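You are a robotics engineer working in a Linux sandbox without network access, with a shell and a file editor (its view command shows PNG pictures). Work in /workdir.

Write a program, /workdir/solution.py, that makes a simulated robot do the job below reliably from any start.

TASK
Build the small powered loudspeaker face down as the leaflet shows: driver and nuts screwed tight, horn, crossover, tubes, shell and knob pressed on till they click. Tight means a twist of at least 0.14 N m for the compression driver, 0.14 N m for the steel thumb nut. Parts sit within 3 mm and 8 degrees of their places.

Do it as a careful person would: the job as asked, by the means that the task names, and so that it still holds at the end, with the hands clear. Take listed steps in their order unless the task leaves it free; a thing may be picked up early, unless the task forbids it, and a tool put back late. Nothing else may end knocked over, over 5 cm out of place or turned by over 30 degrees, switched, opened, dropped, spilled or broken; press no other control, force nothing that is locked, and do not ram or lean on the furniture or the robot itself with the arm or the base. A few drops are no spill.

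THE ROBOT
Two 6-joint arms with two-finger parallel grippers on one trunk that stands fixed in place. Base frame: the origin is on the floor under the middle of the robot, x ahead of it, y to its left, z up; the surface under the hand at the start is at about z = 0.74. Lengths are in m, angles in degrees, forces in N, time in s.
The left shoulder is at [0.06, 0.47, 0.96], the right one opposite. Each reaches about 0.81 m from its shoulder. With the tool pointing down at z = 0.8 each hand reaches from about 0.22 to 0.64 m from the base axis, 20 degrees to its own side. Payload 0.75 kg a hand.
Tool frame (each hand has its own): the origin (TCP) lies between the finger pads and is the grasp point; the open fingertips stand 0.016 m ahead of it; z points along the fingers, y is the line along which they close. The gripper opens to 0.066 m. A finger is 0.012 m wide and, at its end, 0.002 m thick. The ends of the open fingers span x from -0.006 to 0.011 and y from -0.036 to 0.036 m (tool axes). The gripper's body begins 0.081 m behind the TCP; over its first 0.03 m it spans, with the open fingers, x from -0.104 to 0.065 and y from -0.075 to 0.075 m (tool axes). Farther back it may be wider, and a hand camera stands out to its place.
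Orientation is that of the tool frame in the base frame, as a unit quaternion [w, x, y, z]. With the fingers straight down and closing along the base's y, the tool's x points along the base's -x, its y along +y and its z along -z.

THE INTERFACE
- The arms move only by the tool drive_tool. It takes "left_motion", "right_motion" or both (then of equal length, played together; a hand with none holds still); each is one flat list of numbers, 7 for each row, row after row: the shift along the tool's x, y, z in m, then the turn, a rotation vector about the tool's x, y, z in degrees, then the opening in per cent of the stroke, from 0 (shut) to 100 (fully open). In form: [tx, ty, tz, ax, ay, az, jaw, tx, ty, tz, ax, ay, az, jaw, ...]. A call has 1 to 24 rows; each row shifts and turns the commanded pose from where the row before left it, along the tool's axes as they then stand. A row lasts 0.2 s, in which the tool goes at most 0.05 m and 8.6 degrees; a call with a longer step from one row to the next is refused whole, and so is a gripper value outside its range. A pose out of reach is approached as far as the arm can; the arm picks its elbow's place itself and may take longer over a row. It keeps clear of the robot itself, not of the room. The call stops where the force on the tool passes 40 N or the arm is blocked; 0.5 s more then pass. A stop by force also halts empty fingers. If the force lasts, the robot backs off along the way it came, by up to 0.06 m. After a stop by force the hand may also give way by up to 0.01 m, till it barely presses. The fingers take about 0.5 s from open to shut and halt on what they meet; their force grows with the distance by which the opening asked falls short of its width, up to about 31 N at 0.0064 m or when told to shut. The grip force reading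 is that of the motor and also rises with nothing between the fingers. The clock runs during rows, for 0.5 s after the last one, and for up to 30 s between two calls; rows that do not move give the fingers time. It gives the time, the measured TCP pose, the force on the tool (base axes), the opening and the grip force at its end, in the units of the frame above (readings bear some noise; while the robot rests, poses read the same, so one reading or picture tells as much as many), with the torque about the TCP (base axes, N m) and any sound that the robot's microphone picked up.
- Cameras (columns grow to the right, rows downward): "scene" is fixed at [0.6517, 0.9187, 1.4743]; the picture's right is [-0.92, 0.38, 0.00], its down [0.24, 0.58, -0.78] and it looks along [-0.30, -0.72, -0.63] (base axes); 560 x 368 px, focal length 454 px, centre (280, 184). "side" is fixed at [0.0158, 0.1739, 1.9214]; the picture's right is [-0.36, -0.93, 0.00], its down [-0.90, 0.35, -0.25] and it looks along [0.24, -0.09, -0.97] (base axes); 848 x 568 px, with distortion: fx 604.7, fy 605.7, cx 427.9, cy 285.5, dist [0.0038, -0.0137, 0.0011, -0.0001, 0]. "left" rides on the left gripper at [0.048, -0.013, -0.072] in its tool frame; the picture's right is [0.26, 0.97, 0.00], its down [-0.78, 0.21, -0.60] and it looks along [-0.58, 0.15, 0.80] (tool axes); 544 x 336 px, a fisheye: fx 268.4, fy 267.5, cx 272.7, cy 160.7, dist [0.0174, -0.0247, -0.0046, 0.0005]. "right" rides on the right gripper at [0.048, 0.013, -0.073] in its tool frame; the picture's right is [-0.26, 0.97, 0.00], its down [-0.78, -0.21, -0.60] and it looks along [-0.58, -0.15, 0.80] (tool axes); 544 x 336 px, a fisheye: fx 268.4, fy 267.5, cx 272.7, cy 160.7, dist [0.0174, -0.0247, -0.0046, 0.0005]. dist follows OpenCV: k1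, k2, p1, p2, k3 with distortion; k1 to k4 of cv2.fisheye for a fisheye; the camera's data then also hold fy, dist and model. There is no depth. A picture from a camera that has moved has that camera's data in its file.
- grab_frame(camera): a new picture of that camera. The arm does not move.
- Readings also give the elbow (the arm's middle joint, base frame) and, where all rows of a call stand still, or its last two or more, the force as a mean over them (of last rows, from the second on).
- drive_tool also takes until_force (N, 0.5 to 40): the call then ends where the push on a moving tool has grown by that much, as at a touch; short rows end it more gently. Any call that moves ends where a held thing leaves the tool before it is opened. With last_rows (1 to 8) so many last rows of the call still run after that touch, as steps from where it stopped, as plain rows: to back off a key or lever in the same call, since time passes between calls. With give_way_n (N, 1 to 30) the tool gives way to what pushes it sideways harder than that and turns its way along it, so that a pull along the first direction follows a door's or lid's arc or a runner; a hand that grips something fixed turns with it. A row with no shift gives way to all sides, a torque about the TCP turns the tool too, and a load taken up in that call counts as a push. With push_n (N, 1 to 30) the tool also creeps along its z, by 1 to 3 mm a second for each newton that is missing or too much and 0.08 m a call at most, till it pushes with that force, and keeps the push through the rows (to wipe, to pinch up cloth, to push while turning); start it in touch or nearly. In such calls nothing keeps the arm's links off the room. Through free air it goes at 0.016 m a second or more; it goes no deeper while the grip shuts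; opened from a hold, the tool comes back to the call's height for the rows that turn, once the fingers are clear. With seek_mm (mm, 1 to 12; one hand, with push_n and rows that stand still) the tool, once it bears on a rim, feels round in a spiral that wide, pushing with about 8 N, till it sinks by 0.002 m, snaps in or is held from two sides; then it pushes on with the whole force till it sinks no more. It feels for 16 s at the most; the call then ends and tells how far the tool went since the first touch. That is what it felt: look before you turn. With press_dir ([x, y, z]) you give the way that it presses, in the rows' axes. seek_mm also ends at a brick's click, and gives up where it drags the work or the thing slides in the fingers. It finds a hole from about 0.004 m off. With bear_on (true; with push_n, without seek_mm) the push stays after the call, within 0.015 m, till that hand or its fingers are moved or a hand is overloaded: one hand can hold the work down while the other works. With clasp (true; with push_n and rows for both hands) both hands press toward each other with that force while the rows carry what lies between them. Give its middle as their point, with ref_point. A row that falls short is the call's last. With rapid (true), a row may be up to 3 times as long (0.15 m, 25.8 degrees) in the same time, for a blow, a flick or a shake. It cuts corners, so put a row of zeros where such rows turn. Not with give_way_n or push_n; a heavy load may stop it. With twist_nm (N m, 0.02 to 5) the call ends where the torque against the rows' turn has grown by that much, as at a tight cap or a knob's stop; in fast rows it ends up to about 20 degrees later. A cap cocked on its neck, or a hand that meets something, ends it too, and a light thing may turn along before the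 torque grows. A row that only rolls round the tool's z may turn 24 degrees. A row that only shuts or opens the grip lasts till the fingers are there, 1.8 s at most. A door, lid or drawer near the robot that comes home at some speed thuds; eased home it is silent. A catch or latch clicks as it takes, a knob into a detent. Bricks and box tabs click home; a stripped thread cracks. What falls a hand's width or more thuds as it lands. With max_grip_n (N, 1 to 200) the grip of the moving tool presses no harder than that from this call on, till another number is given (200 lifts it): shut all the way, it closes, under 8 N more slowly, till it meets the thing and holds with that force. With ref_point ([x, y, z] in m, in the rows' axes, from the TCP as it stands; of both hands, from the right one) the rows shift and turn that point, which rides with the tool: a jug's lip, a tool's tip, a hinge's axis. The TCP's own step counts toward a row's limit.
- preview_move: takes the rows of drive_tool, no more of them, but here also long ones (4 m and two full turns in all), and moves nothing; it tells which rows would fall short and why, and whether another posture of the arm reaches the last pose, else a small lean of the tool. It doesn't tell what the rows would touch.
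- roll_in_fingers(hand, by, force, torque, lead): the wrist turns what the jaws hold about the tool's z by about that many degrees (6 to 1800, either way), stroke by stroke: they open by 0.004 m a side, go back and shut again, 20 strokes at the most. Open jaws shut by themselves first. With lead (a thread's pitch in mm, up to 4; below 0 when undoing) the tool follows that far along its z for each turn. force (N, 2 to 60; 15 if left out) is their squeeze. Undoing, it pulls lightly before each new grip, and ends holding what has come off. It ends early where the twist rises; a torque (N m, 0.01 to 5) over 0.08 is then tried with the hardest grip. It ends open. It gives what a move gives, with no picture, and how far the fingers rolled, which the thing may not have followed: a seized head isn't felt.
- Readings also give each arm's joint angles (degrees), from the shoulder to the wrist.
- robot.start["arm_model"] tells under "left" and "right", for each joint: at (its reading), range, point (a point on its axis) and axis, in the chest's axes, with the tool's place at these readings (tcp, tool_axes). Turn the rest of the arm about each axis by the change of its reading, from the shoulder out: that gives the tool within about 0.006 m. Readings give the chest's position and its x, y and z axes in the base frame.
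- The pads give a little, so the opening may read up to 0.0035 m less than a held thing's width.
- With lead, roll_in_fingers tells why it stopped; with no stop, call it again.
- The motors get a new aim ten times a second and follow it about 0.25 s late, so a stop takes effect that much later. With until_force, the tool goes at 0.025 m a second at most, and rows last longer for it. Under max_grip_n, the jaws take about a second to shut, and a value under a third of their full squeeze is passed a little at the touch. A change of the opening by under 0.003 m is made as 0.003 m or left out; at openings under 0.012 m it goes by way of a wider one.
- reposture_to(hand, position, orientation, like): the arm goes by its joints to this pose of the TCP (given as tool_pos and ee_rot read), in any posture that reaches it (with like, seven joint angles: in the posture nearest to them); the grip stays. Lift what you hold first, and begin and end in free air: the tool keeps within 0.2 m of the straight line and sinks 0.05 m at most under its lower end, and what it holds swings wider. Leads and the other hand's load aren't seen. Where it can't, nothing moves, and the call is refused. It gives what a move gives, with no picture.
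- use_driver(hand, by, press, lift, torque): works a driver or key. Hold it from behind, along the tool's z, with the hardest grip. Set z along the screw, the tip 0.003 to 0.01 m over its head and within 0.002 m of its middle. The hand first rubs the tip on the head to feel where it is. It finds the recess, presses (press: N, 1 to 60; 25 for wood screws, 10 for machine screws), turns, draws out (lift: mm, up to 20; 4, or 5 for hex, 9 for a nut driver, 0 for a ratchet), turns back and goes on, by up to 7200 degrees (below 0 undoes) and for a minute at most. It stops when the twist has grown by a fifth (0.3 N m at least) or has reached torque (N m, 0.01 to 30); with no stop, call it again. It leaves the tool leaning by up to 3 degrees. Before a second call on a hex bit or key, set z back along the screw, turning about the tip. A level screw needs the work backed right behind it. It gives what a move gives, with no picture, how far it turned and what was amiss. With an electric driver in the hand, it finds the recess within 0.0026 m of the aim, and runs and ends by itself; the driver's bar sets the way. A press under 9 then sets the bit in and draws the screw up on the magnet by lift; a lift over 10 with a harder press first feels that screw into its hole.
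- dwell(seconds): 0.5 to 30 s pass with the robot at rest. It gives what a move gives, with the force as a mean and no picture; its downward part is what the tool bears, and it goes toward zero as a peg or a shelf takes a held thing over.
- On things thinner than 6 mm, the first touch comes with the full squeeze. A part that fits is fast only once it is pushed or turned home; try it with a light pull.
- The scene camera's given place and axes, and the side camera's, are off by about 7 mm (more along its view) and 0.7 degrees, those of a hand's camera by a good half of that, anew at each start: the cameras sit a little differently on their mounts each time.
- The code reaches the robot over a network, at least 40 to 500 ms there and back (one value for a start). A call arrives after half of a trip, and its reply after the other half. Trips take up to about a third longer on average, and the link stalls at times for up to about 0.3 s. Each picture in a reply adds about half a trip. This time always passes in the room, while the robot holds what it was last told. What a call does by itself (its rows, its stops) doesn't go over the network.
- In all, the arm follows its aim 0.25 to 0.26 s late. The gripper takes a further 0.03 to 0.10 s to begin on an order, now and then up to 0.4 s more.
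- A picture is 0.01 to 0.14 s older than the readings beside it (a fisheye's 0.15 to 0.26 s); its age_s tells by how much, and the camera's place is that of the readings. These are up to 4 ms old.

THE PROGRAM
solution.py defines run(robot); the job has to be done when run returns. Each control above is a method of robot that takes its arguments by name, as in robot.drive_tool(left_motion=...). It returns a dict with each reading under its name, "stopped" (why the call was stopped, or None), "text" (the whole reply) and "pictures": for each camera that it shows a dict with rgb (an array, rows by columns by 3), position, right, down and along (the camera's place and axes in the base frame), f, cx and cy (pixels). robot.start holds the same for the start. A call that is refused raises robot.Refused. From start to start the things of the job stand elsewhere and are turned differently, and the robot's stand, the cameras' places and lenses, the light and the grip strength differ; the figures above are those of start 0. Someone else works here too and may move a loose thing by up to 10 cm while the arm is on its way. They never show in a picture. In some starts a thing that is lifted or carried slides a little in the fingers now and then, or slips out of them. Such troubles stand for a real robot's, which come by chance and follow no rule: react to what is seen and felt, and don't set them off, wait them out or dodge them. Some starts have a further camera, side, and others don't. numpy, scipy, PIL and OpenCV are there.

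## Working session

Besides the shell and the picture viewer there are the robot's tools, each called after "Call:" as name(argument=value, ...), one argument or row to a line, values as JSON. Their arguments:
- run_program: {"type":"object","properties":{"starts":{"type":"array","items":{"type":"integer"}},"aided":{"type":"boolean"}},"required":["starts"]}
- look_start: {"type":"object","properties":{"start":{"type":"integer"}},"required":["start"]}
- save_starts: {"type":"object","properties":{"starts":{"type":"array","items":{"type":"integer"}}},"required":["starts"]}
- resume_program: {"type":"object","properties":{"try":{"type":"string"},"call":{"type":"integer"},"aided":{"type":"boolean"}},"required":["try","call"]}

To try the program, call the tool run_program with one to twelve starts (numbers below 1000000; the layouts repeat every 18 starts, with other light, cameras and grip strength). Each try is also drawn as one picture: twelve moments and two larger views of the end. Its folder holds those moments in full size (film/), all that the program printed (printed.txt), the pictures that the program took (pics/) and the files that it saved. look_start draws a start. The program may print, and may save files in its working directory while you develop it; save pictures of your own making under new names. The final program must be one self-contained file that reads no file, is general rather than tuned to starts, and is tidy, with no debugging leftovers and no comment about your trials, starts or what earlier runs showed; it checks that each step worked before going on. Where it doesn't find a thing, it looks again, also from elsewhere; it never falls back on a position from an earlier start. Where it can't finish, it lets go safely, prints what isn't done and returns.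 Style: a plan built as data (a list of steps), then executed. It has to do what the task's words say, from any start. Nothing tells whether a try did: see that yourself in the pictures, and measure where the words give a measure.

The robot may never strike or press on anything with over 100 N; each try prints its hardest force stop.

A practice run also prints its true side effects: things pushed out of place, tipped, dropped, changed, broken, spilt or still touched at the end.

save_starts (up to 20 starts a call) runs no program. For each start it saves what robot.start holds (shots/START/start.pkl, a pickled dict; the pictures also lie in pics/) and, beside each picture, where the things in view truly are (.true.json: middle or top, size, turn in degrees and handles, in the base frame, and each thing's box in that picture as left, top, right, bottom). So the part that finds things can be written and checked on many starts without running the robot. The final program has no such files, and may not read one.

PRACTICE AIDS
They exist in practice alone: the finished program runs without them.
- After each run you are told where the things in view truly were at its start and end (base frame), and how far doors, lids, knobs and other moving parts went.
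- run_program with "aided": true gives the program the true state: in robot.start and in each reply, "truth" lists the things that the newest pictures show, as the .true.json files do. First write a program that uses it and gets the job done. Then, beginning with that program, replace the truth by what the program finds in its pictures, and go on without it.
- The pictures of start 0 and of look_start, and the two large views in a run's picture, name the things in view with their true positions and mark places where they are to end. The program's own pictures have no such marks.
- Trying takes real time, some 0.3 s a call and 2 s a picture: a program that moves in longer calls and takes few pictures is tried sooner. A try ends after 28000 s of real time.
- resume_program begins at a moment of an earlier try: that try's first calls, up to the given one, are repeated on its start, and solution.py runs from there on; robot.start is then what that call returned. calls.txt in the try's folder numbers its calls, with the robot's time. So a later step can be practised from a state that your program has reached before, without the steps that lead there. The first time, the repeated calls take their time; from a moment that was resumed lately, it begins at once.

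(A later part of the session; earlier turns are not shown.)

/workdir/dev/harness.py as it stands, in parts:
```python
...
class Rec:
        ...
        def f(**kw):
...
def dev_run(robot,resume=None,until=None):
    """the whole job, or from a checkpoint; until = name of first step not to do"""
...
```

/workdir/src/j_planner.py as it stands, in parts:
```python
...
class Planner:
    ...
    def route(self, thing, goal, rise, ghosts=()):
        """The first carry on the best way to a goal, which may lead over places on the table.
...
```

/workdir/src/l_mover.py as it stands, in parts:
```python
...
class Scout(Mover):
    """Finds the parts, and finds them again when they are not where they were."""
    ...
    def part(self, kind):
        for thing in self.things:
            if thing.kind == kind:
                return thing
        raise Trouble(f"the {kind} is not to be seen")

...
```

```bash
cd /workdir/dev; cat d3.py | head -60; cat > /tmp/a.py <<'E'
import sys,resource; sys.path.insert(0,'/workdir/dev')
from harness import *
print('import',resource.getrusage(0).ru_maxrss//1024)
E
python3 /tmp/a.py; cat ../src/ia_survey.py
```

```text
"""replay of recorded surveys through take_over: d3.py run... (V=1 verbose)"""
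from harness import *
import harness,lib,resource
Eyes.absorb=harness._absorb
class Fake: pass
class Enough(Exception): pass
def calls_of(run):
    out=[]
    with open(f'/workdir/runs/{run}/calls.pkl','rb') as fh:
        try:
            while 1: out.append(pickle.load(fh))
        except EOFError: return out
def recording(run):
    d=f'/workdir/runs/{run}'; s=int(run.split('start')[1])
    if os.path.exists(d+'/survey.pkl'): start,scene,rec=pickle.load(open(d+'/survey.pkl','rb')); return start,rec
    C=calls_of(run); rec=[]
    if os.path.exists(d+'/start.pkl'):
        start=pickle.load(open(d+'/start.pkl','rb'))
        for c in C[:140]:
            if c[1]!='grab_frame': last=c[3]
            else: rec.append((c[2]['camera'],last,c[3]['pictures'][c[2]['camera']]))
        return start,rec
    start=pickle.load(open(f'/workdir/shots/{s}/start.pkl','rb')); R={c[0]:c[3] for c in C}
    fs=sorted((f for f in glob.glob(d+'/pics/*.png') if '/000_' not in f),key=lambda f:int(os.path.basename(f).split('_')[0]))
    for f,n in zip(fs,[n for n in range(1,140) if n not in R]):
        h=os.path.basename(f)[:-4].split('_')[1]; j=json.load(open(f[:-4]+'.json')); j['rgb']=cv2.imread(f)[...,::-1]; rec.append((h,R[n-1],j))
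    return start,rec
def replay(run,verbose=False):
    harness.log=print if verbose else lambda *a:None
    start,rec=recording(run); r=Fake(); r.start=start; w=Fitter(r); A={a.hand:a for a in w.arms}; w.scans=0
    def scan(*a):
        if len(rec)<12*(w.scans+1): raise Enough
        out=[]; w.scans+=1
        for h,rep,data in rec[12*w.scans-12:12*w.scans]: A[h].note(rep); out.append(w.eyes.absorb(A[h],w.eyes.snap(A[h],{'pictures':{h:data}})))
        if verbose: print('SCAN',{t.kind+str(i):[round(float(p.shows(t)),2) for p in out if p.shows(t)>=0] for i,t in enumerate(w.things) if t.shape.size<.12})
        return out
    w.scan=scan; w.view_round=lambda *a:[]
    try: w.take_over()
    except Enough: pass
    del w.scan,w.view_round
    return w
def one(run):
    s=int(run.split('start')[1]); t0=time.time(); w=replay(run,'V' in os.environ); tr=start_truth(s); E=[]
    for t in w.things:
        c=t.shape.corners.mean(0); d,T=min(((norm(apply(t.pose(),c)-apply(T,c)),T) for k,T in tr if k==t.kind),key=lambda x:x[0])
        E.append(f"{t.kind[:3]}{d*1e3:.0f}"+(f"/{wrap(yaw_of(t.pose())-yaw_of(T),360/t.handling.turns):.0f}" if t.handling.turns<ROUND else ''))
    print(run,w.scans,'%.0fs %dMB'%(time.time()-t0,resource.getrusage(0).ru_maxrss/1e3),' '.join(E),'MISSING' if w.missing else '',[t.kind for t in w.missing] or '',flush=True)
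    for a in w.arms: a.picture=None; a.robot=None
    w.eyes.robot=w.start=None; pickle.dump(w,open(f'/tmp/found{s}.pkl','wb'))
    return show_room(w.room)
if __name__=='__main__':
    from multiprocessing import Pool
    ims=Pool(2).map(one,[os.path.basename(f) for a in sys.argv[1:] for f in sorted(glob.glob('/workdir/runs/'+a))],1); mont(ims,'/workdir/view/a.png',4,.6)
import 95
# ---------------------------------------------------------------- finding things

# Log of red and of blue over green, less those of the table, and their spreads.
HUES = {
    "table": (0, 0, 0.04, 0.04), "neutral": (0.16, 0.14, 0.06, 0.06), "wood": (0.37, -0.21, 0.07, 0.07),
    "yellow": (0.27, -0.6, 0.1, 0.22), "red": (1.0, 0, 0.28, 0.1), "orange": (0.68, -0.39, 0.13, 0.15),
    "blue": (-0.32, 0.65, 0.17, 0.17), "green": (-0.38, -0.25, 0.18, 0.1),
}
LOOKS = [*HUES, "dark", "drab", "as expected", "not drab"]
ALIKE = {"brass": "yellow", "copper": "yellow", "black": "dark", "shell": "drab", "finger": "dark"}
LOOK_OF = np.array([LOOKS.index(ALIKE.get(m, m if m in HUES else "neutral")) for m in MATERIALS])
DRAB, EXPECTED, NOT_DRAB = range(len(LOOKS) - 3, len(LOOKS))
PLOT, LAYER, BORDER, FAR_ABOVE = 4 * MM, 6 * MM, 56, 20.0
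PLOTS = np.stack(np.meshgrid(np.arange(0.16, 0.9, PLOT), np.arange(-0.72, 0.72, PLOT), indexing="ij"), -1)


def looks_of(picture):
    """How far each square of four pixels has each look, and whether it tells anything."""
    rgb, usable = (cv2.resize(image, None, fx=0.5, fy=0.5, interpolation=cv2.INTER_AREA)
                   for image in (picture.smooth, picture.usable))
    logs = np.log(rgb + 8)
    hue, light, burnt = logs[..., ::2] - logs[..., 1:2], logs.max(-1), rgb.max(-1) > 250
    greenish = (np.abs(hue + (0.19, 0.15)) < (0.12, 0.11)).all(-1) & (light > np.percentile(light, 90) - 0.7)
    clean = greenish & ~burnt
    hue = hue - (np.median(hue[clean], 0) if clean.sum() > 120 else (-0.18, -0.15))
    mat = (greenish | burnt).astype(np.float32) + 1e-4
    level = cv2.blur(cv2.blur(light * mat, (31, 31)), (31, 31)) / cv2.blur(cv2.blur(mat, (31, 31)), (31, 31))
    odds = np.stack([(1 + (np.square((hue[..., 0] - r) / dr) + np.square((hue[..., 1] - b) / db)) / 4) ** -3
                     / np.sqrt(dr * db) for r, b, dr, db in HUES.values()], -1)
    dark = 1 / (1 + np.exp(np.minimum((light - level + 0.65) / 0.12, 20)))
    odds[..., 0] *= 1 - dark
    odds /= odds.sum(-1, keepdims=True)
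    looks = np.dstack([odds, dark, np.maximum(odds[..., 1], dark)]).astype(np.float32)
    return looks, ~(burnt & (level > np.log(245))) & (usable > 0)


def template(bodies):
    """Groups of points on the top of bodies and round them, each with its look and its weight."""
    span = int(max(np.abs(apply(place, shape.corners)[:, :2]).max() for shape, place in bodies) / PLOT) + 4
    flat = (np.indices((2 * span + 1,) * 2).reshape(2, -1).T - span) * PLOT
    rays = unit(np.c_[flat, np.full(len(flat), -FAR_ABOVE)])
    depth, material, _ = cast_all([(shape, lifted(place, -FAR_ABOVE)) for shape, place in bodies], rays)
    inside = np.isfinite(depth)
    top = np.where(inside, FAR_ABOVE + depth * rays[:, 2], -1).astype(np.float32)
    beside = cv2.dilate(top.reshape(2 * span + 1, -1), np.ones((5, 5))).ravel()
    chance, groups, ring = np.random.default_rng(0), [], ~inside & (beside > -1)

    def add(look, chosen, heights, count, weight):
        groups.append((look, chance.permutation(np.c_[flat, heights][chosen])[:count], weight))

    for look in np.unique(LOOK_OF[material[inside]]):
        chosen = inside & (LOOK_OF[material] == look)
        if chosen.sum() > max(5, 0.015 * inside.sum()):
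            add(look, chosen, top, 100 if look == DRAB else 40, 1.0)
    if top.max() > 0.08:
        add(NOT_DRAB, ring, beside, 100, 1.0)
        return groups
    for quarter in range(4):
        chosen = ring & (flat @ about("z", 90 * quarter)[:2, :2] >= 0).all(1)
        add(EXPECTED, chosen, 0 * beside, 15, 0.11)
        add(EXPECTED, chosen, beside, 15, 0.11)
    return groups


def placed(bodies, place):
    return [(shape, place @ own) for shape, own in bodies]


class Survey:
    """Pictures from known places, laid over each other on level planes above the table."""

    def __init__(self, pictures, things):
        self.pictures, self.things, self.layers, self.evidence = pictures, things, {}, []
        for picture in pictures:
            looks, telling = looks_of(picture)
            rows, columns = np.indices(telling.shape) * 2 + 0.5
            rays = picture.rays(np.stack([columns, rows], -1).reshape(-1, 2))
            material = cast_all(self.known(picture), rays)[1].reshape(rows.shape)
            telling &= cv2.dilate((material == MATERIALS.index("finger")).astype(np.uint8), np.ones((5, 5))) == 0
            expected = np.take_along_axis(looks, LOOK_OF[material][..., None], -1)
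            evidence = np.dstack([looks * (1 - expected * (material > 0)[..., None]), expected, np.ones_like(expected)])
            self.evidence.append((evidence * telling[..., None]).astype(np.float32))

    def known(self, picture):
        return picture.fingers + placed([(thing.shape, thing.pose()) for thing in self.things], inverse(picture.pose))

    def layer(self, number):
        """The share of each look at each plot, so many layers over the table."""
        if number not in self.layers:
            total = np.zeros((*PLOTS.shape[:2], len(LOOKS)), np.float32)
            points = np.dstack([PLOTS, np.full(PLOTS.shape[:2], TABLE + number * LAYER)])
            for picture, evidence in zip(self.pictures, self.evidence):
                seen = apply(inverse(picture.pose), points)
                weight = (0.35 ** 2 / np.square(seen).sum(-1, keepdims=True)) ** 1.5
                total += cv2.remap(evidence, picture.project(seen).astype(np.float32) / 2 - 0.25, None, cv2.INTER_LINEAR) * weight
            shares = (total + 0.1 * 0.02) / (total[..., -1:] + 0.02)
            shares[..., DRAB] **= 4
            shares[..., NOT_DRAB] = 1 - shares[..., DRAB]
            self.layers[number] = np.pad(shares.transpose(2, 0, 1), ((0, 0), (BORDER, BORDER), (BORDER, BORDER)))
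        return self.layers[number]

    def scores(self, groups, place):
        """How well a template fits, at each plot, when it is turned and raised by a pose."""
        product = np.ones(PLOTS.shape[:2], np.float32)
        for look, points, weight in groups:
            offsets = np.rint(apply(place, points) / (PLOT, PLOT, LAYER)).astype(int)
            share = sum(self.layer(k)[look, BORDER + i:, BORDER + j:][:len(product), :product.shape[1]]
                        for i, j, k in offsets) / len(offsets)
            product *= (0.1 + 0.9 * share) ** weight
        return product ** (1 / sum(group[2] for group in groups))

    def guesses(self, bodies, rest, floor=0.0, allowed=True):
        """The likeliest poses of bodies with their scores, best first; a rest is a pose with its distinct yaws."""
        (place, yaws), groups = rest, template(placed(bodies, rest[0]))
        scores = np.array([self.scores(groups, flat_pose(0, 0, floor, yaw)) for yaw in yaws])
        best = (scores.max(0) * allowed).astype(np.float32)
        peaks = map(tuple, np.argwhere((best >= cv2.dilate(best, np.ones((7, 7)))) & (best > 0.3)))
        return [(float(best[i, j]), flat_pose(*PLOTS[i, j], TABLE + floor, yaws[scores[:, i, j].argmax()]) @ place)
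                for i, j in sorted(peaks, key=lambda peak: -best[peak])[:8]]

    def score(self, bodies, place):
        i, j = np.maximum(np.rint((place[:2, 3] - PLOTS[0, 0]) / PLOT).astype(int), 1)
        groups = template(placed(bodies, pose((0, 0, place[2, 3] - TABLE), place[:3, :3])))
        return float(self.scores(groups, np.eye(4))[i - 1:i + 2, j - 1:j + 2].max(initial=0))

    def confirm(self, bodies, place):
        """Fits bodies to the pictures that show most of them; gives the share of their edges shown, and their pose."""
        pivot, views, steps, supports = pose(place[:3, 3]), [], [], []
        doubt = 3 + 15 * bodies[0][0].size

        def moved(step):
            return pivot @ nudge(step) @ inverse(pivot) @ place

        for picture in self.pictures:
            others = self.known(picture)
            edges = [Edges(picture, *body, others, 8) for body in placed(bodies, inverse(picture.pose) @ place)]
            views.append((sum(e.weight.sum() for e in edges), picture, others))
        views.sort(key=lambda view: -view[0])
        for weight, picture, others in views[:4]:
            fit = Fit(lambda step: [(picture, placed(bodies, inverse(picture.pose) @ moved(step)), others, "table")],
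                      np.diag(spread_of((doubt, doubt, 1.5), (1, 1, 5)) ** 2), 3.0)
            if weight > 0.4 * views[0][0] and fit.settle():
                steps.append(fit.values * (1, 1, 0, 0, 0, 1))
                supports.append(fit.support())
        if not steps:
            return 0.0, place
        return float(np.mean(sorted(supports)[-3:])), moved(np.average(steps, 0, np.square(supports) + 1e-6))

    def chart(self, room):
        """Marks the table top in the room, and as tall all that is on it and is no part of the job."""
        plots = ((np.dstack(np.indices(CELLS)) * CELL + CORNER - PLOTS[0, 0]) / PLOT + BORDER)[..., ::-1]
        table, expected = (cv2.remap(self.layer(0)[look], plots.astype(np.float32), None, cv2.INTER_LINEAR)
                           for look in (0, EXPECTED))
        table = cv2.morphologyEx((table > 0.6).astype(np.uint8), cv2.MORPH_OPEN, disc(0.02))
        top = cv2.fillConvexPoly(np.zeros_like(table), cv2.convexHull(cv2.findNonZero(table)), 1)
        parts = np.zeros_like(table)
        for thing in self.things:
            cells = np.stack(cells_of(apply(thing.pose(), thing.shape.corners))[::-1], 1)
            cv2.fillConvexPoly(parts, cv2.convexHull(cells.astype(np.int32)), 1)
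        strange = np.maximum.accumulate(top, 0) & (expected < 0.4) & (cv2.dilate(parts, disc(0.02)) == 0)
        strange = cv2.morphologyEx(strange.astype(np.uint8), cv2.MORPH_OPEN, disc(0.02)) > 0
        room.furnish((top > 0) & ~strange, np.where(strange, TALL, TABLE))
```

```bash
cd /workdir/dev; cat >> harness.py <<'E'
import fcntl,gc
def _locked(f):
    def g(*a,**k):
        with open(f'/tmp/heavy{os.getpid()//2%3}.lock','w') as fh:
            fcntl.flock(fh,fcntl.LOCK_EX); r=f(*a,**k); gc.collect(); return r
    return g
Scout.find_missing=_locked(Scout.find_missing); Scout.find_baffle=_locked(Scout.find_baffle)
E
cat > /workdir/solution.py <<'E'
import os, sys
os.environ["OMP_NUM_THREADS"]=os.environ["OPENBLAS_NUM_THREADS"]="1"
sys.path.insert(0,'/workdir/dev')
from harness import *
def run(robot):
    dev_run(robot)
E
python3 -c "from harness import *"; df -h /workdir | tail -1; du -sh ../runs/021_start19; pkill -f "sleep 120"; pkill -f "free -m"; (for i in $(seq 400); do free -m | awk 'NR==2{printf "%s ", $3}'; sleep 15; done > /tmp/mem2.txt 2>&1 &)
```

```text
/dev/vda        252G  8.0G   74G  10% /
570M	../runs/021_start19
```

Call:
run_program(
  starts=[21,25,26,28,29,30,31,32,33,34],
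  aided=true,
)

```text
start 21: the program ran to its end; ended at 2534 s after 1440 calls; force stops 1, the hardest at 40 N; side effects: none; picture: runs/022_start21/film.png
truly, at the start (base frame, m): speaker baffle middle [0.505, 0.046, 0.759], turned -84.0 degrees; woofer middle [0.578, -0.21, 0.768], turned -85.0 degrees; amplifier plate middle [0.587, -0.415, 0.756], turned 105.0 degrees; tweeter horn middle [0.447, -0.199, 0.762], turned -80.0 degrees; compression driver middle [0.344, -0.31, 0.754], turned 80.0 degrees; crossover board middle [0.407, -0.502, 0.75], turned -120.0 degrees; red port tube middle [0.354, 0.046, 0.753], turned -27.0 degrees; red port tube middle [0.282, -0.04, 0.753], turned -101.0 degrees; rear shell middle [0.428, 0.361, 0.795], turned -2.0 degrees; steel thumb nut middle [0.275, 0.083, 0.751], turned 138.0 degrees; steel thumb nut middle [0.296, 0.195, 0.751], turned 164.0 degrees; steel thumb nut middle [0.309, -0.107, 0.751], turned 106.0 degrees; steel thumb nut middle [0.331, -0.162, 0.751], turned 162.0 degrees; yellow volume knob middle [0.348, -0.22, 0.748], turned -84.0 degrees
truly, at the end (base frame, m): speaker baffle middle [0.405, 0.032, 0.759], turned -68.0 degrees; woofer middle [0.381, 0.095, 0.788], turned -68.0 degrees; amplifier plate middle [0.406, 0.033, 0.859], turned -68.0 degrees; compression driver middle [0.439, -0.049, 0.81], turned -108.0 degrees; crossover board middle [0.415, 0.01, 0.775], turned 113.0 degrees; red port tube middle [0.503, -0.036, 0.788], turned 11.0 degrees; red port tube middle [0.384, -0.085, 0.788], turned 175.0 degrees; rear shell middle [0.411, 0.018, 0.815], turned -68.0 degrees; steel thumb nut middle [0.445, 0.068, 0.775], turned 58.0 degrees; steel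 thumb nut middle [0.376, 0.103, 0.868], turned -173.0 degrees; steel thumb nut middle [0.435, -0.039, 0.868], turned 99.0 degrees; steel thumb nut middle [0.315, 0.123, 0.775], turned -101.0 degrees; yellow volume knob middle [0.443, 0.009, 0.868], turned -153.0 degrees
truly, parts that move: bench power supply amps knob turns from 0 (shut) to 270 (open) degrees: 0 at the start, 0 to 0 on the way, 0 at the end; bench power supply volts knob turns from 0 (shut) to 270 (open) degrees: 0 at the start, 0 to 0 on the way, 0 at the end; power button slides from 0 (shut) to 2 (open) mm: -0 at the start, -0 to -0 on the way, -0 at the end
first port tube: the tube does not click
second port tube: the tube does not click
finished

start 25: the program ran to its end; ended at 2377 s after 1389 calls; force stops 0; side effects: none; picture: runs/022_start25/film.png
truly, at the start (base frame, m): speaker baffle middle [0.552, 0.135, 0.759], turned -96.0 degrees; woofer middle [0.605, -0.106, 0.768], turned -92.0 degrees; amplifier plate middle [0.602, -0.35, 0.756], turned 130.0 degrees; tweeter horn middle [0.46, -0.092, 0.762], turned 101.0 degrees; compression driver middle [0.323, 0.082, 0.754], turned -116.0 degrees; crossover board middle [0.412, -0.23, 0.75], turned -171.0 degrees; red port tube middle [0.358, -0.085, 0.753], turned 163.0 degrees; red port tube middle [0.401, -0.003, 0.753], turned -19.0 degrees; rear shell middle [0.441, 0.48, 0.795], turned -79.0 degrees; steel thumb nut middle [0.396, 0.081, 0.751], turned -64.0 degrees; steel thumb nut middle [0.409, 0.162, 0.751], turned -58.0 degrees; steel thumb nut middle [0.408, 0.204, 0.751], turned 6.0 degrees; steel thumb nut middle [0.343, 0.259, 0.751], turned -28.0 degrees; yellow volume knob middle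 [0.334, -0.147, 0.748], turned 97.0 degrees
truly, at the end (base frame, m): speaker baffle middle [0.418, 0.139, 0.759], turned -88.0 degrees; woofer middle [0.416, 0.207, 0.788], turned -89.0 degrees; amplifier plate middle [0.418, 0.14, 0.859], turned -88.0 degrees; tweeter horn middle [0.42, 0.051, 0.783], turned 92.0 degrees; compression driver middle [0.42, 0.051, 0.81], turned -68.0 degrees; crossover board middle [0.418, 0.115, 0.775], turned 92.0 degrees; red port tube middle [0.485, 0.041, 0.788], turned -147.0 degrees; red port tube middle [0.357, 0.037, 0.788], turned 135.0 degrees; rear shell middle [0.418, 0.124, 0.815], turned -88.0 degrees; steel thumb nut middle [0.364, 0.256, 0.775], turned 144.0 degrees; steel thumb nut middle [0.415, 0.216, 0.868], turned 112.0 degrees; steel thumb nut middle [0.467, 0.159, 0.775], turned 22.0 degrees; steel thumb nut middle [0.42, 0.062, 0.868], turned -18.0 degrees; yellow volume knob middle [0.446, 0.105, 0.868], turned -20.0 degrees
truly, parts that move: bench power supply amps knob turns from 0 (shut) to 270 (open) degrees: 0 at the start, 0 to 0 on the way, 0 at the end; bench power supply volts knob turns from 0 (shut) to 270 (open) degrees: 0 at the start, 0 to 0 on the way, 0 at the end; power button slides from 0 (shut) to 2 (open) mm: -0 at the start, -0 to -0 on the way, -0 at the end
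first port tube: the tube does not click
first plate nut: the nut is not where it was
second plate nut: the hand has no room to turn the nut
finished

start 26: the program ran to its end; ended at 1997 s after 1101 calls; force stops 0; side effects: none; picture: runs/022_start26/film.png
truly, at the start (base frame, m): speaker baffle middle [0.421, 0.038, 0.759], turned -85.0 degrees; woofer middle [0.523, -0.196, 0.768], turned -83.0 degrees; amplifier plate middle [0.579, -0.429, 0.756], turned -178.0 degrees; tweeter horn middle [0.371, -0.174, 0.762], turned 83.0 degrees; compression driver middle [0.278, -0.223, 0.754], turned -90.0 degrees; crossover board middle [0.337, -0.469, 0.75], turned -53.0 degrees; red port tube middle [0.376, -0.27, 0.753], turned -17.0 degrees; red port tube middle [0.253, -0.337, 0.753], turned -144.0 degrees; rear shell middle [0.472, 0.475, 0.795], turned 72.0 degrees; steel thumb nut middle [0.412, 0.246, 0.751], turned 126.0 degrees; steel thumb nut middle [0.275, 0.128, 0.751], turned -107.0 degrees; steel thumb nut middle [0.275, -0.117, 0.751], turned -29.0 degrees; steel thumb nut middle [0.258, -0.024, 0.751], turned 64.0 degrees; yellow volume knob middle [0.244, 0.076, 0.748], turned 172.0 degrees; leaflet middle [0.714, -0.047, 0.873], turned -91.0 degrees
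truly, at the end (base frame, m): speaker baffle middle [0.388, 0.032, 0.759], turned -85.0 degrees; woofer middle [0.382, 0.1, 0.788], turned 5.0 degrees; amplifier plate middle [0.388, 0.033, 0.859], turned -85.0 degrees; tweeter horn middle [0.396, -0.056, 0.783], turned 95.0 degrees; compression driver middle [0.396, -0.056, 0.81], turned 163.0 degrees; crossover board middle [0.39, 0.008, 0.775], turned 96.0 degrees; red port tube middle [0.333, -0.074, 0.788], turned 71.0 degrees; red port tube middle [0.461, -0.062, 0.788], turned -159.0 degrees; rear shell middle [0.389, 0.017, 0.815], turned -85.0 degrees; steel thumb nut middle [0.436, 0.054, 0.775], turned -60.0 degrees; steel thumb nut middle [0.327, 0.145, 0.775], turned -70.0 degrees; steel thumb nut middle [0.38, 0.108, 0.868], turned 0.0 degrees; steel thumb nut middle [0.395, -0.045, 0.868], turned -138.0 degrees; yellow volume knob middle [0.417, -0.001, 0.868], turned 71.0 degrees
truly, parts that move: bench power supply amps knob turns from 0 (shut) to 270 (open) degrees: 0 at the start, 0 to 0 on the way, 0 at the end; bench power supply volts knob turns from 0 (shut) to 270 (open) degrees: 0 at the start, 0 to 0 on the way, 0 at the end; power button slides from 0 (shut) to 2 (open) mm: -0 at the start, -0 to -0 on the way, -0 at the end
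first port tube: the tube does not click
second port tube: the tube does not click
finished

start 28: the program ran to its end; ended at 2537 s after 1271 calls; force stops 0; side effects: none; picture: runs/022_start28/film.png
truly, at the start (base frame, m): speaker baffle middle [0.47, 0.097, 0.759], turned -87.0 degrees; woofer middle [0.489, -0.158, 0.768], turned -101.0 degrees; amplifier plate middle [0.497, -0.357, 0.756], turned 133.0 degrees; tweeter horn middle [0.298, -0.143, 0.762], turned -81.0 degrees; compression driver middle [0.323, 0.091, 0.754], turned 85.0 degrees; crossover board middle [0.283, -0.366, 0.75], turned -151.0 degrees; red port tube middle [0.295, -0.058, 0.753], turned -134.0 degrees; red port tube middle [0.267, -0.235, 0.753], turned -76.0 degrees; rear shell middle [0.471, 0.463, 0.795], turned -89.0 degrees; steel thumb nut middle [0.331, 0.164, 0.751], turned 27.0 degrees; steel thumb nut middle [0.275, 0.026, 0.751], turned -6.0 degrees; steel thumb nut middle [0.237, 0.03, 0.751], turned -93.0 degrees; steel thumb nut middle [0.319, 0.229, 0.751], turned 135.0 degrees; yellow volume knob middle [0.263, 0.136, 0.748], turned 157.0 degrees
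truly, at the end (base frame, m): speaker baffle middle [0.399, 0.025, 0.759], turned -70.0 degrees; woofer middle [0.376, 0.088, 0.788], turned -70.0 degrees; amplifier plate middle [0.4, 0.026, 0.859], turned -71.0 degrees; tweeter horn middle [0.429, -0.058, 0.783], turned -70.0 degrees; compression driver middle [0.429, -0.058, 0.81], turned -149.0 degrees; crossover board middle [0.407, 0.002, 0.775], turned 109.0 degrees; red port tube middle [0.493, -0.048, 0.788], turned -104.0 degrees; red port tube middle [0.372, -0.091, 0.788], turned 66.0 degrees; rear shell middle [0.404, 0.011, 0.815], turned -71.0 degrees; steel thumb nut middle [0.374, 0.097, 0.868], turned 129.0 degrees; steel thumb nut middle [0.313, 0.119, 0.775], turned 84.0 degrees; steel thumb nut middle [0.425, -0.048, 0.868], turned -74.0 degrees; steel thumb nut middle [0.44, 0.058, 0.775], turned -51.0 degrees; yellow volume knob middle [0.436, 0.001, 0.868], turned 129.0 degrees
truly, parts that move: bench power supply volts knob turns from 0 (shut) to 270 (open) degrees: 0 at the start, 0 to 0 on the way, 0 at the end; bench power supply amps knob turns from 0 (shut) to 270 (open) degrees: 0 at the start, 0 to 0 on the way, 0 at the end; power button slides from 0 (shut) to 2 (open) mm: -0 at the start, -0 to -0 on the way, -0 at the end
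first port tube: the tube does not click
second port tube: the tube does not click
finished

start 29: the program ran to its end; ended at 2655 s after 1251 calls; force stops 0; side effects: none; picture: runs/022_start29/film.png
truly, at the start (base frame, m): speaker baffle middle [0.445, 0.045, 0.759], turned -100.0 degrees; woofer middle [0.487, -0.248, 0.768], turned 23.0 degrees; amplifier plate middle [0.535, -0.466, 0.756], turned -148.0 degrees; tweeter horn middle [0.343, -0.194, 0.762], turned 19.0 degrees; compression driver middle [0.265, -0.295, 0.754], turned -4.0 degrees; crossover board middle [0.298, -0.433, 0.75], turned 114.0 degrees; red port tube middle [0.275, -0.032, 0.753], turned -105.0 degrees; red port tube middle [0.252, -0.204, 0.753], turned -36.0 degrees; rear shell middle [0.419, 0.396, 0.795], turned -8.0 degrees; steel thumb nut middle [0.237, 0.055, 0.751], turned -35.0 degrees; steel thumb nut middle [0.231, 0.12, 0.751], turned -99.0 degrees; steel thumb nut middle [0.277, 0.131, 0.751], turned -128.0 degrees; steel thumb nut middle [0.369, -0.309, 0.751], turned 44.0 degrees; yellow volume knob middle [0.278, -0.081, 0.748], turned 163.0 degrees; leaflet middle [0.731, 0.07, 0.873], turned -86.0 degrees
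truly, at the end (base frame, m): speaker baffle middle [0.397, 0.027, 0.759], turned -89.0 degrees; woofer middle [0.394, 0.095, 0.788], turned 1.0 degrees; amplifier plate middle [0.397, 0.028, 0.859], turned -89.0 degrees; tweeter horn middle [0.399, -0.06, 0.783], turned 91.0 degrees; compression driver middle [0.399, -0.06, 0.81], turned 119.0 degrees; crossover board middle [0.397, 0.003, 0.775], turned -89.0 degrees; red port tube middle [0.335, -0.074, 0.788], turned 45.0 degrees; red port tube middle [0.463, -0.071, 0.788], turned -151.0 degrees; rear shell middle [0.397, 0.012, 0.815], turned -89.0 degrees; steel thumb nut middle [0.446, 0.047, 0.775], turned 43.0 degrees; steel thumb nut middle [0.344, 0.144, 0.775], turned -23.0 degrees; steel thumb nut middle [0.395, 0.104, 0.868], turned 180.0 degrees; steel thumb nut middle [0.398, -0.049, 0.868], turned -157.0 degrees; yellow volume knob middle [0.424, -0.007, 0.868], turned -165.0 degrees
truly, parts that move: bench power supply amps knob turns from 0 (shut) to 270 (open) degrees: 0 at the start, 0 to 0 on the way, 0 at the end; bench power supply volts knob turns from 0 (shut) to 270 (open) degrees: 0 at the start, 0 to 0 on the way, 0 at the end; power button slides from 0 (shut) to 2 (open) mm: -0 at the start, -0 to -0 on the way, -0 at the end
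woofer: the woofer is not where it was
first port tube: the tube does not click
finished

start 30: the program ran to its end; ended at 2231 s after 1198 calls; force stops 0; side effects: none; picture: runs/022_start30/film.png
truly, at the start (base frame, m): speaker baffle middle [0.493, 0.087, 0.759], turned -92.0 degrees; woofer middle [0.565, -0.149, 0.768], turned -97.0 degrees; amplifier plate middle [0.596, -0.344, 0.756], turned -54.0 degrees; tweeter horn middle [0.361, -0.138, 0.762], turned 62.0 degrees; compression driver middle [0.298, -0.257, 0.754], turned 83.0 degrees; crossover board middle [0.393, -0.342, 0.75], turned -66.0 degrees; red port tube middle [0.309, -0.015, 0.753], turned -141.0 degrees; red port tube middle [0.279, -0.15, 0.753], turned 0.0 degrees; rear shell middle [0.466, 0.442, 0.795], turned -13.0 degrees; steel thumb nut middle [0.453, 0.28, 0.751], turned 7.0 degrees; steel thumb nut middle [0.299, 0.045, 0.751], turned 65.0 degrees; steel thumb nut middle [0.326, 0.148, 0.751], turned 48.0 degrees; steel thumb nut middle [0.35, 0.055, 0.751], turned -93.0 degrees; yellow volume knob middle [0.345, 0.23, 0.748], turned -12.0 degrees
truly, at the end (base frame, m): speaker baffle middle [0.422, -0.102, 0.759], turned -82.0 degrees; woofer middle [0.414, -0.034, 0.788], turned -172.0 degrees; amplifier plate middle [0.423, -0.102, 0.859], turned -83.0 degrees; tweeter horn middle [0.434, -0.189, 0.783], turned -83.0 degrees; compression driver middle [0.434, -0.189, 0.81], turned 108.0 degrees; crossover board middle [0.425, -0.126, 0.775], turned -83.0 degrees; red port tube middle [0.499, -0.193, 0.788], turned -13.0 degrees; red port tube middle [0.372, -0.21, 0.788], turned 51.0 degrees; rear shell middle [0.424, -0.117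, 0.815], turned -82.0 degrees; steel thumb nut middle [0.357, 0.008, 0.775], turned -114.0 degrees; steel thumb nut middle [0.126, -0.108, 0.056], turned -17.0 degrees; steel thumb nut middle [0.412, -0.026, 0.868], turned 166.0 degrees; steel thumb nut middle [0.469, -0.078, 0.775], turned -127.0 degrees; yellow volume knob middle [0.345, 0.23, 0.748], turned -12.0 degrees; leaflet middle [0.808, 0.026, 0.873], turned -94.0 degrees
truly, parts that move: bench power supply amps knob turns from 0 (shut) to 270 (open) degrees: 0 at the start, 0 to 0 on the way, 0 at the end; bench power supply volts knob turns from 0 (shut) to 270 (open) degrees: 0 at the start, 0 to 0 on the way, 0 at the end; power button slides from 0 (shut) to 2 (open) mm: -0 at the start, -0 to -0 on the way, -0 at the end
woofer: the horn slipped out of the fingers
woofer: the woofer is not where it was
second woofer nut: the nut slipped out of the fingers
first port tube: the tube does not click
second plate nut: the nut is not where it was
second plate nut: there is no way to bring the nut
second plate nut: there is no way to bring the nut
second plate nut: there is no way to bring the nut
second plate nut: the fingers did not close on the nut
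second plate nut: there is no way to bring the nut
second plate nut: there is no way to bring the nut
second plate nut: there is no way to bring the nut
crash

start 31: the program ran to its end; ended at 1013 s after 455 calls; force stops 0; side effects: none; picture: runs/022_start31/film.png
truly, at the start (base frame, m): speaker baffle middle [0.44, 0.08, 0.759], turned -90.0 degrees; woofer middle [0.503, -0.142, 0.768], turned -88.0 degrees; amplifier plate middle [0.485, -0.388, 0.756], turned -75.0 degrees; tweeter horn middle [0.373, -0.167, 0.762], turned -131.0 degrees; compression driver middle [0.302, -0.296, 0.754], turned -55.0 degrees; crossover board middle [0.222, -0.288, 0.75], turned -8.0 degrees; red port tube middle [0.238, 0.015, 0.753], turned 100.0 degrees; red port tube middle [0.346, -0.421, 0.753], turned 109.0 degrees; rear shell middle [0.356, 0.409, 0.795], turned -89.0 degrees; steel thumb nut middle [0.27, 0.122, 0.751], turned -104.0 degrees; steel thumb nut middle [0.305, 0.209, 0.751], turned -52.0 degrees; steel thumb nut middle [0.233, 0.079, 0.751], turned -54.0 degrees; steel thumb nut middle [0.303, -0.011, 0.751], turned -90.0 degrees; yellow volume knob middle [0.289, -0.162, 0.748], turned -96.0 degrees; leaflet middle [0.72, 0.101, 0.873], turned -79.0 degrees
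truly, at the end (base frame, m): speaker baffle middle [0.424, -0.104, 0.759], turned -89.0 degrees; woofer middle [0.423, -0.036, 0.788], turned -89.0 degrees; amplifier plate middle [0.485, -0.388, 0.756], turned -75.0 degrees; tweeter horn middle [0.376, -0.518, 0.762], turned 30.0 degrees; compression driver middle [0.255, -0.086, 0.754], turned 5.0 degrees; crossover board middle [0.222, -0.288, 0.75], turned -8.0 degrees; red port tube middle [0.238, 0.015, 0.753], turned 100.0 degrees; red port tube middle [0.346, -0.421, 0.753], turned 109.0 degrees; rear shell middle [0.356, 0.409, 0.795], turned -89.0 degrees; steel thumb nut middle [0.27, 0.122, 0.751], turned -104.0 degrees; steel thumb nut middle [0.371, 0.013, 0.775], turned 35.0 degrees; steel thumb nut middle [0.233, 0.079, 0.751], turned -54.0 degrees; steel thumb nut middle [0.473, -0.085, 0.775], turned -143.0 degrees; yellow volume knob middle [0.289, -0.162, 0.748], turned -96.0 degrees; bench power supply volts knob middle [0.78, -0.456, 0.814], turned to 0.0 degrees (shut 0.0, open 270.0)
truly, parts that move: bench power supply amps knob turns from 0 (shut) to 270 (open) degrees: 0 at the start, 0 to 0 on the way, 0 at the end; bench power supply volts knob turns from 0 (shut) to 270 (open) degrees: 0 at the start, 0 to 0 on the way, 0 at the end; power button slides from 0 (shut) to 2 (open) mm: -0 at the start, -0 to -0 on the way, -0 at the end
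woofer: the woofer is not where it was
crossover: there is no way to bring the crossover
crossover: there is no way to bring the crossover
crossover: there is no way to bring the crossover
crossover: there is no way to bring the crossover
crossover: there is no way to bring the crossover
crossover: there is no way to bring the crossover
crossover: there is no way to bring the crossover
crossover: there is no way to bring the crossover
crash

start 32: the program ran to its end; ended at 2417 s after 1103 calls; force stops 0; side effects: none; picture: runs/022_start32/film.png
truly, at the start (base frame, m): speaker baffle middle [0.48, 0.071, 0.759], turned -92.0 degrees; woofer middle [0.569, -0.16, 0.768], turned -96.0 degrees; amplifier plate middle [0.588, -0.4, 0.756], turned -127.0 degrees; tweeter horn middle [0.378, -0.227, 0.762], turned -105.0 degrees; compression driver middle [0.434, -0.393, 0.754], turned 23.0 degrees; crossover board middle [0.329, -0.414, 0.75], turned 39.0 degrees; red port tube middle [0.335, -0.033, 0.753], turned -32.0 degrees; red port tube middle [0.261, -0.028, 0.753], turned 122.0 degrees; rear shell middle [0.461, 0.418, 0.795], turned 141.0 degrees; steel thumb nut middle [0.333, 0.053, 0.751], turned -96.0 degrees; steel thumb nut middle [0.354, -0.118, 0.751], turned 79.0 degrees; steel thumb nut middle [0.304, 0.131, 0.751], turned 41.0 degrees; steel thumb nut middle [0.397, -0.321, 0.751], turned 82.0 degrees; yellow volume knob middle [0.445, -0.114, 0.748], turned -67.0 degrees
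truly, at the end (base frame, m): speaker baffle middle [0.403, 0.029, 0.759], turned -79.0 degrees; woofer middle [0.39, 0.096, 0.788], turned -79.0 degrees; amplifier plate middle [0.403, 0.028, 0.859], turned -79.0 degrees; tweeter horn middle [0.421, -0.057, 0.783], turned 101.0 degrees; compression driver middle [0.421, -0.057, 0.81], turned 170.0 degrees; crossover board middle [0.408, 0.005, 0.775], turned -79.0 degrees; red port tube middle [0.36, -0.082, 0.788], turned 54.0 degrees; red port tube middle [0.486, -0.057, 0.788], turned -152.0 degrees; rear shell middle [0.406, 0.014, 0.815], turned -79.0 degrees; steel thumb nut middle [0.449, 0.056, 0.775], turned 4.0 degrees; steel thumb nut middle [0.418, -0.047, 0.868], turned 55.0 degrees; steel thumb nut middle [0.331, 0.135, 0.775], turned -167.0 degrees; steel thumb nut middle [0.388, 0.104, 0.868], turned -127.0 degrees; yellow volume knob middle [0.436, -0.003, 0.868], turned 168.0 degrees
truly, parts that move: bench power supply amps knob turns from 0 (shut) to 270 (open) degrees: 0 at the start, 0 to 0 on the way, 0 at the end; bench power supply volts knob turns from 0 (shut) to 270 (open) degrees: 0 at the start, 0 to 0 on the way, 0 at the end; power button slides from 0 (shut) to 2 (open) mm: -0 at the start, -0 to -0 on the way, -0 at the end
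crossover: the crossover does not click
finished

start 33: the program ran to its end; ended at 2161 s after 1105 calls; force stops 0; side effects: none; picture: runs/022_start33/film.png
truly, at the start (base frame, m): speaker baffle middle [0.44, 0.08, 0.759], turned -90.0 degrees; woofer middle [0.511, -0.16, 0.768], turned -90.0 degrees; amplifier plate middle [0.574, -0.368, 0.756], turned -90.0 degrees; tweeter horn middle [0.328, -0.148, 0.762], turned -39.0 degrees; compression driver middle [0.363, -0.306, 0.754], turned -2.0 degrees; crossover board middle [0.301, -0.275, 0.75], turned 179.0 degrees; red port tube middle [0.275, 0.162, 0.753], turned -148.0 degrees; red port tube middle [0.413, -0.412, 0.753], turned 75.0 degrees; rear shell middle [0.403, 0.47, 0.795], turned 55.0 degrees; steel thumb nut middle [0.234, 0.039, 0.751], turned 77.0 degrees; steel thumb nut middle [0.284, 0.091, 0.751], turned 79.0 degrees; steel thumb nut middle [0.29, -0.031, 0.751], turned -137.0 degrees; steel thumb nut middle [0.246, -0.264, 0.751], turned 92.0 degrees; yellow volume knob middle [0.225, -0.122, 0.748], turned -18.0 degrees; leaflet middle [0.73, -0.007, 0.873], turned -91.0 degrees
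truly, at the end (base frame, m): speaker baffle middle [0.368, -0.058, 0.759], turned -104.0 degrees; woofer middle [0.384, 0.007, 0.788], turned -14.0 degrees; amplifier plate middle [0.368, -0.058, 0.859], turned -104.0 degrees; tweeter horn middle [0.347, -0.144, 0.783], turned -104.0 degrees; compression driver middle [0.347, -0.144, 0.81], turned 33.0 degrees; crossover board middle [0.362, -0.082, 0.775], turned 76.0 degrees; red port tube middle [0.406, -0.171, 0.788], turned 81.0 degrees; red port tube middle [0.282, -0.14, 0.788], turned 3.0 degrees; rear shell middle [0.364, -0.073, 0.815], turned -104.0 degrees; steel thumb nut middle [0.386, 0.016, 0.868], turned -150.0 degrees; steel thumb nut middle [0.348, 0.068, 0.775], turned 23.0 degrees; steel thumb nut middle [0.421, -0.053, 0.775], turned 29.0 degrees; steel thumb nut middle [0.349, -0.133, 0.868], turned -34.0 degrees; yellow volume knob middle [0.384, -0.1, 0.868], turned 162.0 degrees
truly, parts that move: bench power supply amps knob turns from 0 (shut) to 270 (open) degrees: 0 at the start, 0 to 0 on the way, 0 at the end; bench power supply volts knob turns from 0 (shut) to 270 (open) degrees: 0 at the start, 0 to 0 on the way, 0 at the end; power button slides from 0 (shut) to 2 (open) mm: -0 at the start, -0 to -0 on the way, -0 at the end
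first port tube: the tube does not click
finished

start 34: the program ran to its end; ended at 2066 s after 1217 calls; force stops 0; side effects: none; picture: runs/022_start34/film.png
truly, at the start (base frame, m): speaker baffle middle [0.523, 0.073, 0.759], turned -88.0 degrees; woofer middle [0.612, -0.159, 0.768], turned -89.0 degrees; amplifier plate middle [0.579, -0.365, 0.756], turned 19.0 degrees; tweeter horn middle [0.481, -0.162, 0.762], turned -120.0 degrees; compression driver middle [0.328, -0.273, 0.754], turned 39.0 degrees; crossover board middle [0.386, -0.426, 0.75], turned -76.0 degrees; red port tube middle [0.358, 0.058, 0.753], turned 87.0 degrees; red port tube middle [0.37, -0.187, 0.753], turned -154.0 degrees; rear shell middle [0.518, 0.475, 0.795], turned 113.0 degrees; steel thumb nut middle [0.375, 0.16, 0.751], turned 80.0 degrees; steel thumb nut middle [0.391, -0.067, 0.751], turned -171.0 degrees; steel thumb nut middle [0.386, 0.232, 0.751], turned -164.0 degrees; steel thumb nut middle [0.323, -0.122, 0.751], turned 31.0 degrees; yellow volume knob middle [0.418, -0.259, 0.748], turned -177.0 degrees
truly, at the end (base frame, m): speaker baffle middle [0.381, 0.032, 0.759], turned -78.0 degrees; woofer middle [0.367, 0.098, 0.788], turned -78.0 degrees; amplifier plate middle [0.381, 0.031, 0.859], turned -79.0 degrees; tweeter horn middle [0.399, -0.054, 0.783], turned 102.0 degrees; compression driver middle [0.399, -0.054, 0.81], turned 126.0 degrees; crossover board middle [0.386, 0.008, 0.775], turned 102.0 degrees; red port tube middle [0.339, -0.079, 0.788], turned 23.0 degrees; red port tube middle [0.464, -0.053, 0.788], turned -152.0 degrees; rear shell middle [0.384, 0.017, 0.815], turned -78.0 degrees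; steel thumb nut middle [0.308, 0.137, 0.775], turned 68.0 degrees; steel thumb nut middle [0.397, -0.043, 0.868], turned 141.0 degrees; steel thumb nut middle [0.366, 0.107, 0.868], turned 82.0 degrees; steel thumb nut middle [0.427, 0.06, 0.775], turned -100.0 degrees; yellow volume knob middle [0.413, 0.001, 0.868], turned 95.0 degrees
truly, parts that move: bench power supply amps knob turns from 0 (shut) to 270 (open) degrees: 0 at the start, 0 to 0 on the way, 0 at the end; bench power supply volts knob turns from 0 (shut) to 270 (open) degrees: 0 at the start, 0 to 0 on the way, 0 at the end; power button slides from 0 (shut) to 2 (open) mm: -0 at the start, -0 to -0 on the way, -0 at the end
first woofer nut: the nut is not where it was
first port tube: the tube does not click
second port tube: the tube does not click
first plate nut: the nut slipped out of the fingers
first plate nut: the nut is not where it was
finished
```

```bash
cd /workdir; tr ' ' '\n' < /tmp/mem2.txt | sort -n | tail -1
rm -rf runs/021_start{19,20,22,24}/{pics,calls.pkl}; cp -r src old/src_ctx6b; grep -E "TROUBLE|^carry|^drag|^unblock|^restation|found|struck|^lay" runs/022_start30/log.txt | cut -c1-150 | tail -32
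```

```text
2828
carry Leg(left nut tilt 40 from (708.8,240.6,740.0) yaw -0.0 tilt 0.0 to (295.0,150.0,740.0) yaw 0.0 tilt 0.0 cost 18.8 last=False)
TROUBLE second plate nut the nut is not where it was
struck off nut [np.float64(0.19773012094635992), np.float64(0.27923265953678694), np.float64(0.2937858676188562)]
found nut (717.7,244.4,740.0) yaw -0.0 tilt 0.0
unblock nut second plate nut
TROUBLE second plate nut there is no way to bring the nut
struck off nut [np.float64(0.3549154756496388), np.float64(0.39998753190275055), np.float64(0.43366111771145943)]
found nut (712.4,243.5,740.0) yaw -0.0 tilt 0.0
unblock nut second plate nut
TROUBLE second plate nut there is no way to bring the nut
struck off nut [np.float64(0.36435008707887584), np.float64(0.41485067915060286), np.float64(0.4212583566841364)]
found nut (717.0,244.4,740.0) yaw -0.0 tilt 0.0
unblock nut second plate nut
TROUBLE second plate nut there is no way to bring the nut
struck off baffle [np.float64(0.0395361003299013), np.float64(0.7599335590642328)]
struck off nut [np.float64(0.3454920849869664), np.float64(0.39552865070207655), np.float64(0.4433489573855665)]
found nut (716.7,245.9,740.0) yaw -0.0 tilt 0.0
found baffle (420.9,-105.3,740.0) yaw -82.3 tilt 0.0
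carry Leg(left nut tilt 40 from (716.9,245.2,740.0) yaw -0.0 tilt 0.0 to (295.0,150.0,740.0) yaw 0.0 tilt 0.0 cost 19.2 last=False)
TROUBLE second plate nut the fingers did not close on the nut
struck off nut [np.float64(0.049845158989003095), np.float64(0.08306122951386982), np.float64(0.14922541927720875)]
found nut (712.9,227.1,740.0) yaw -0.0 tilt 0.0
unblock nut second plate nut
TROUBLE second plate nut there is no way to bring the nut
struck off nut [np.float64(0.2554845425348427), np.float64(0.2588954042593454), np.float64(0.27802680832957116)]
found nut (721.6,233.4,740.0) yaw -0.0 tilt 0.0
unblock nut second plate nut
TROUBLE second plate nut there is no way to bring the nut
struck off nut [np.float64(0.3094867271768305), np.float64(0.39562227107529707), np.float64(0.4316346237826595)]
found nut (710.4,227.4,740.0) yaw -0.0 tilt 0.0
unblock nut second plate nut
TROUBLE second plate nut there is no way to bring the nut
```

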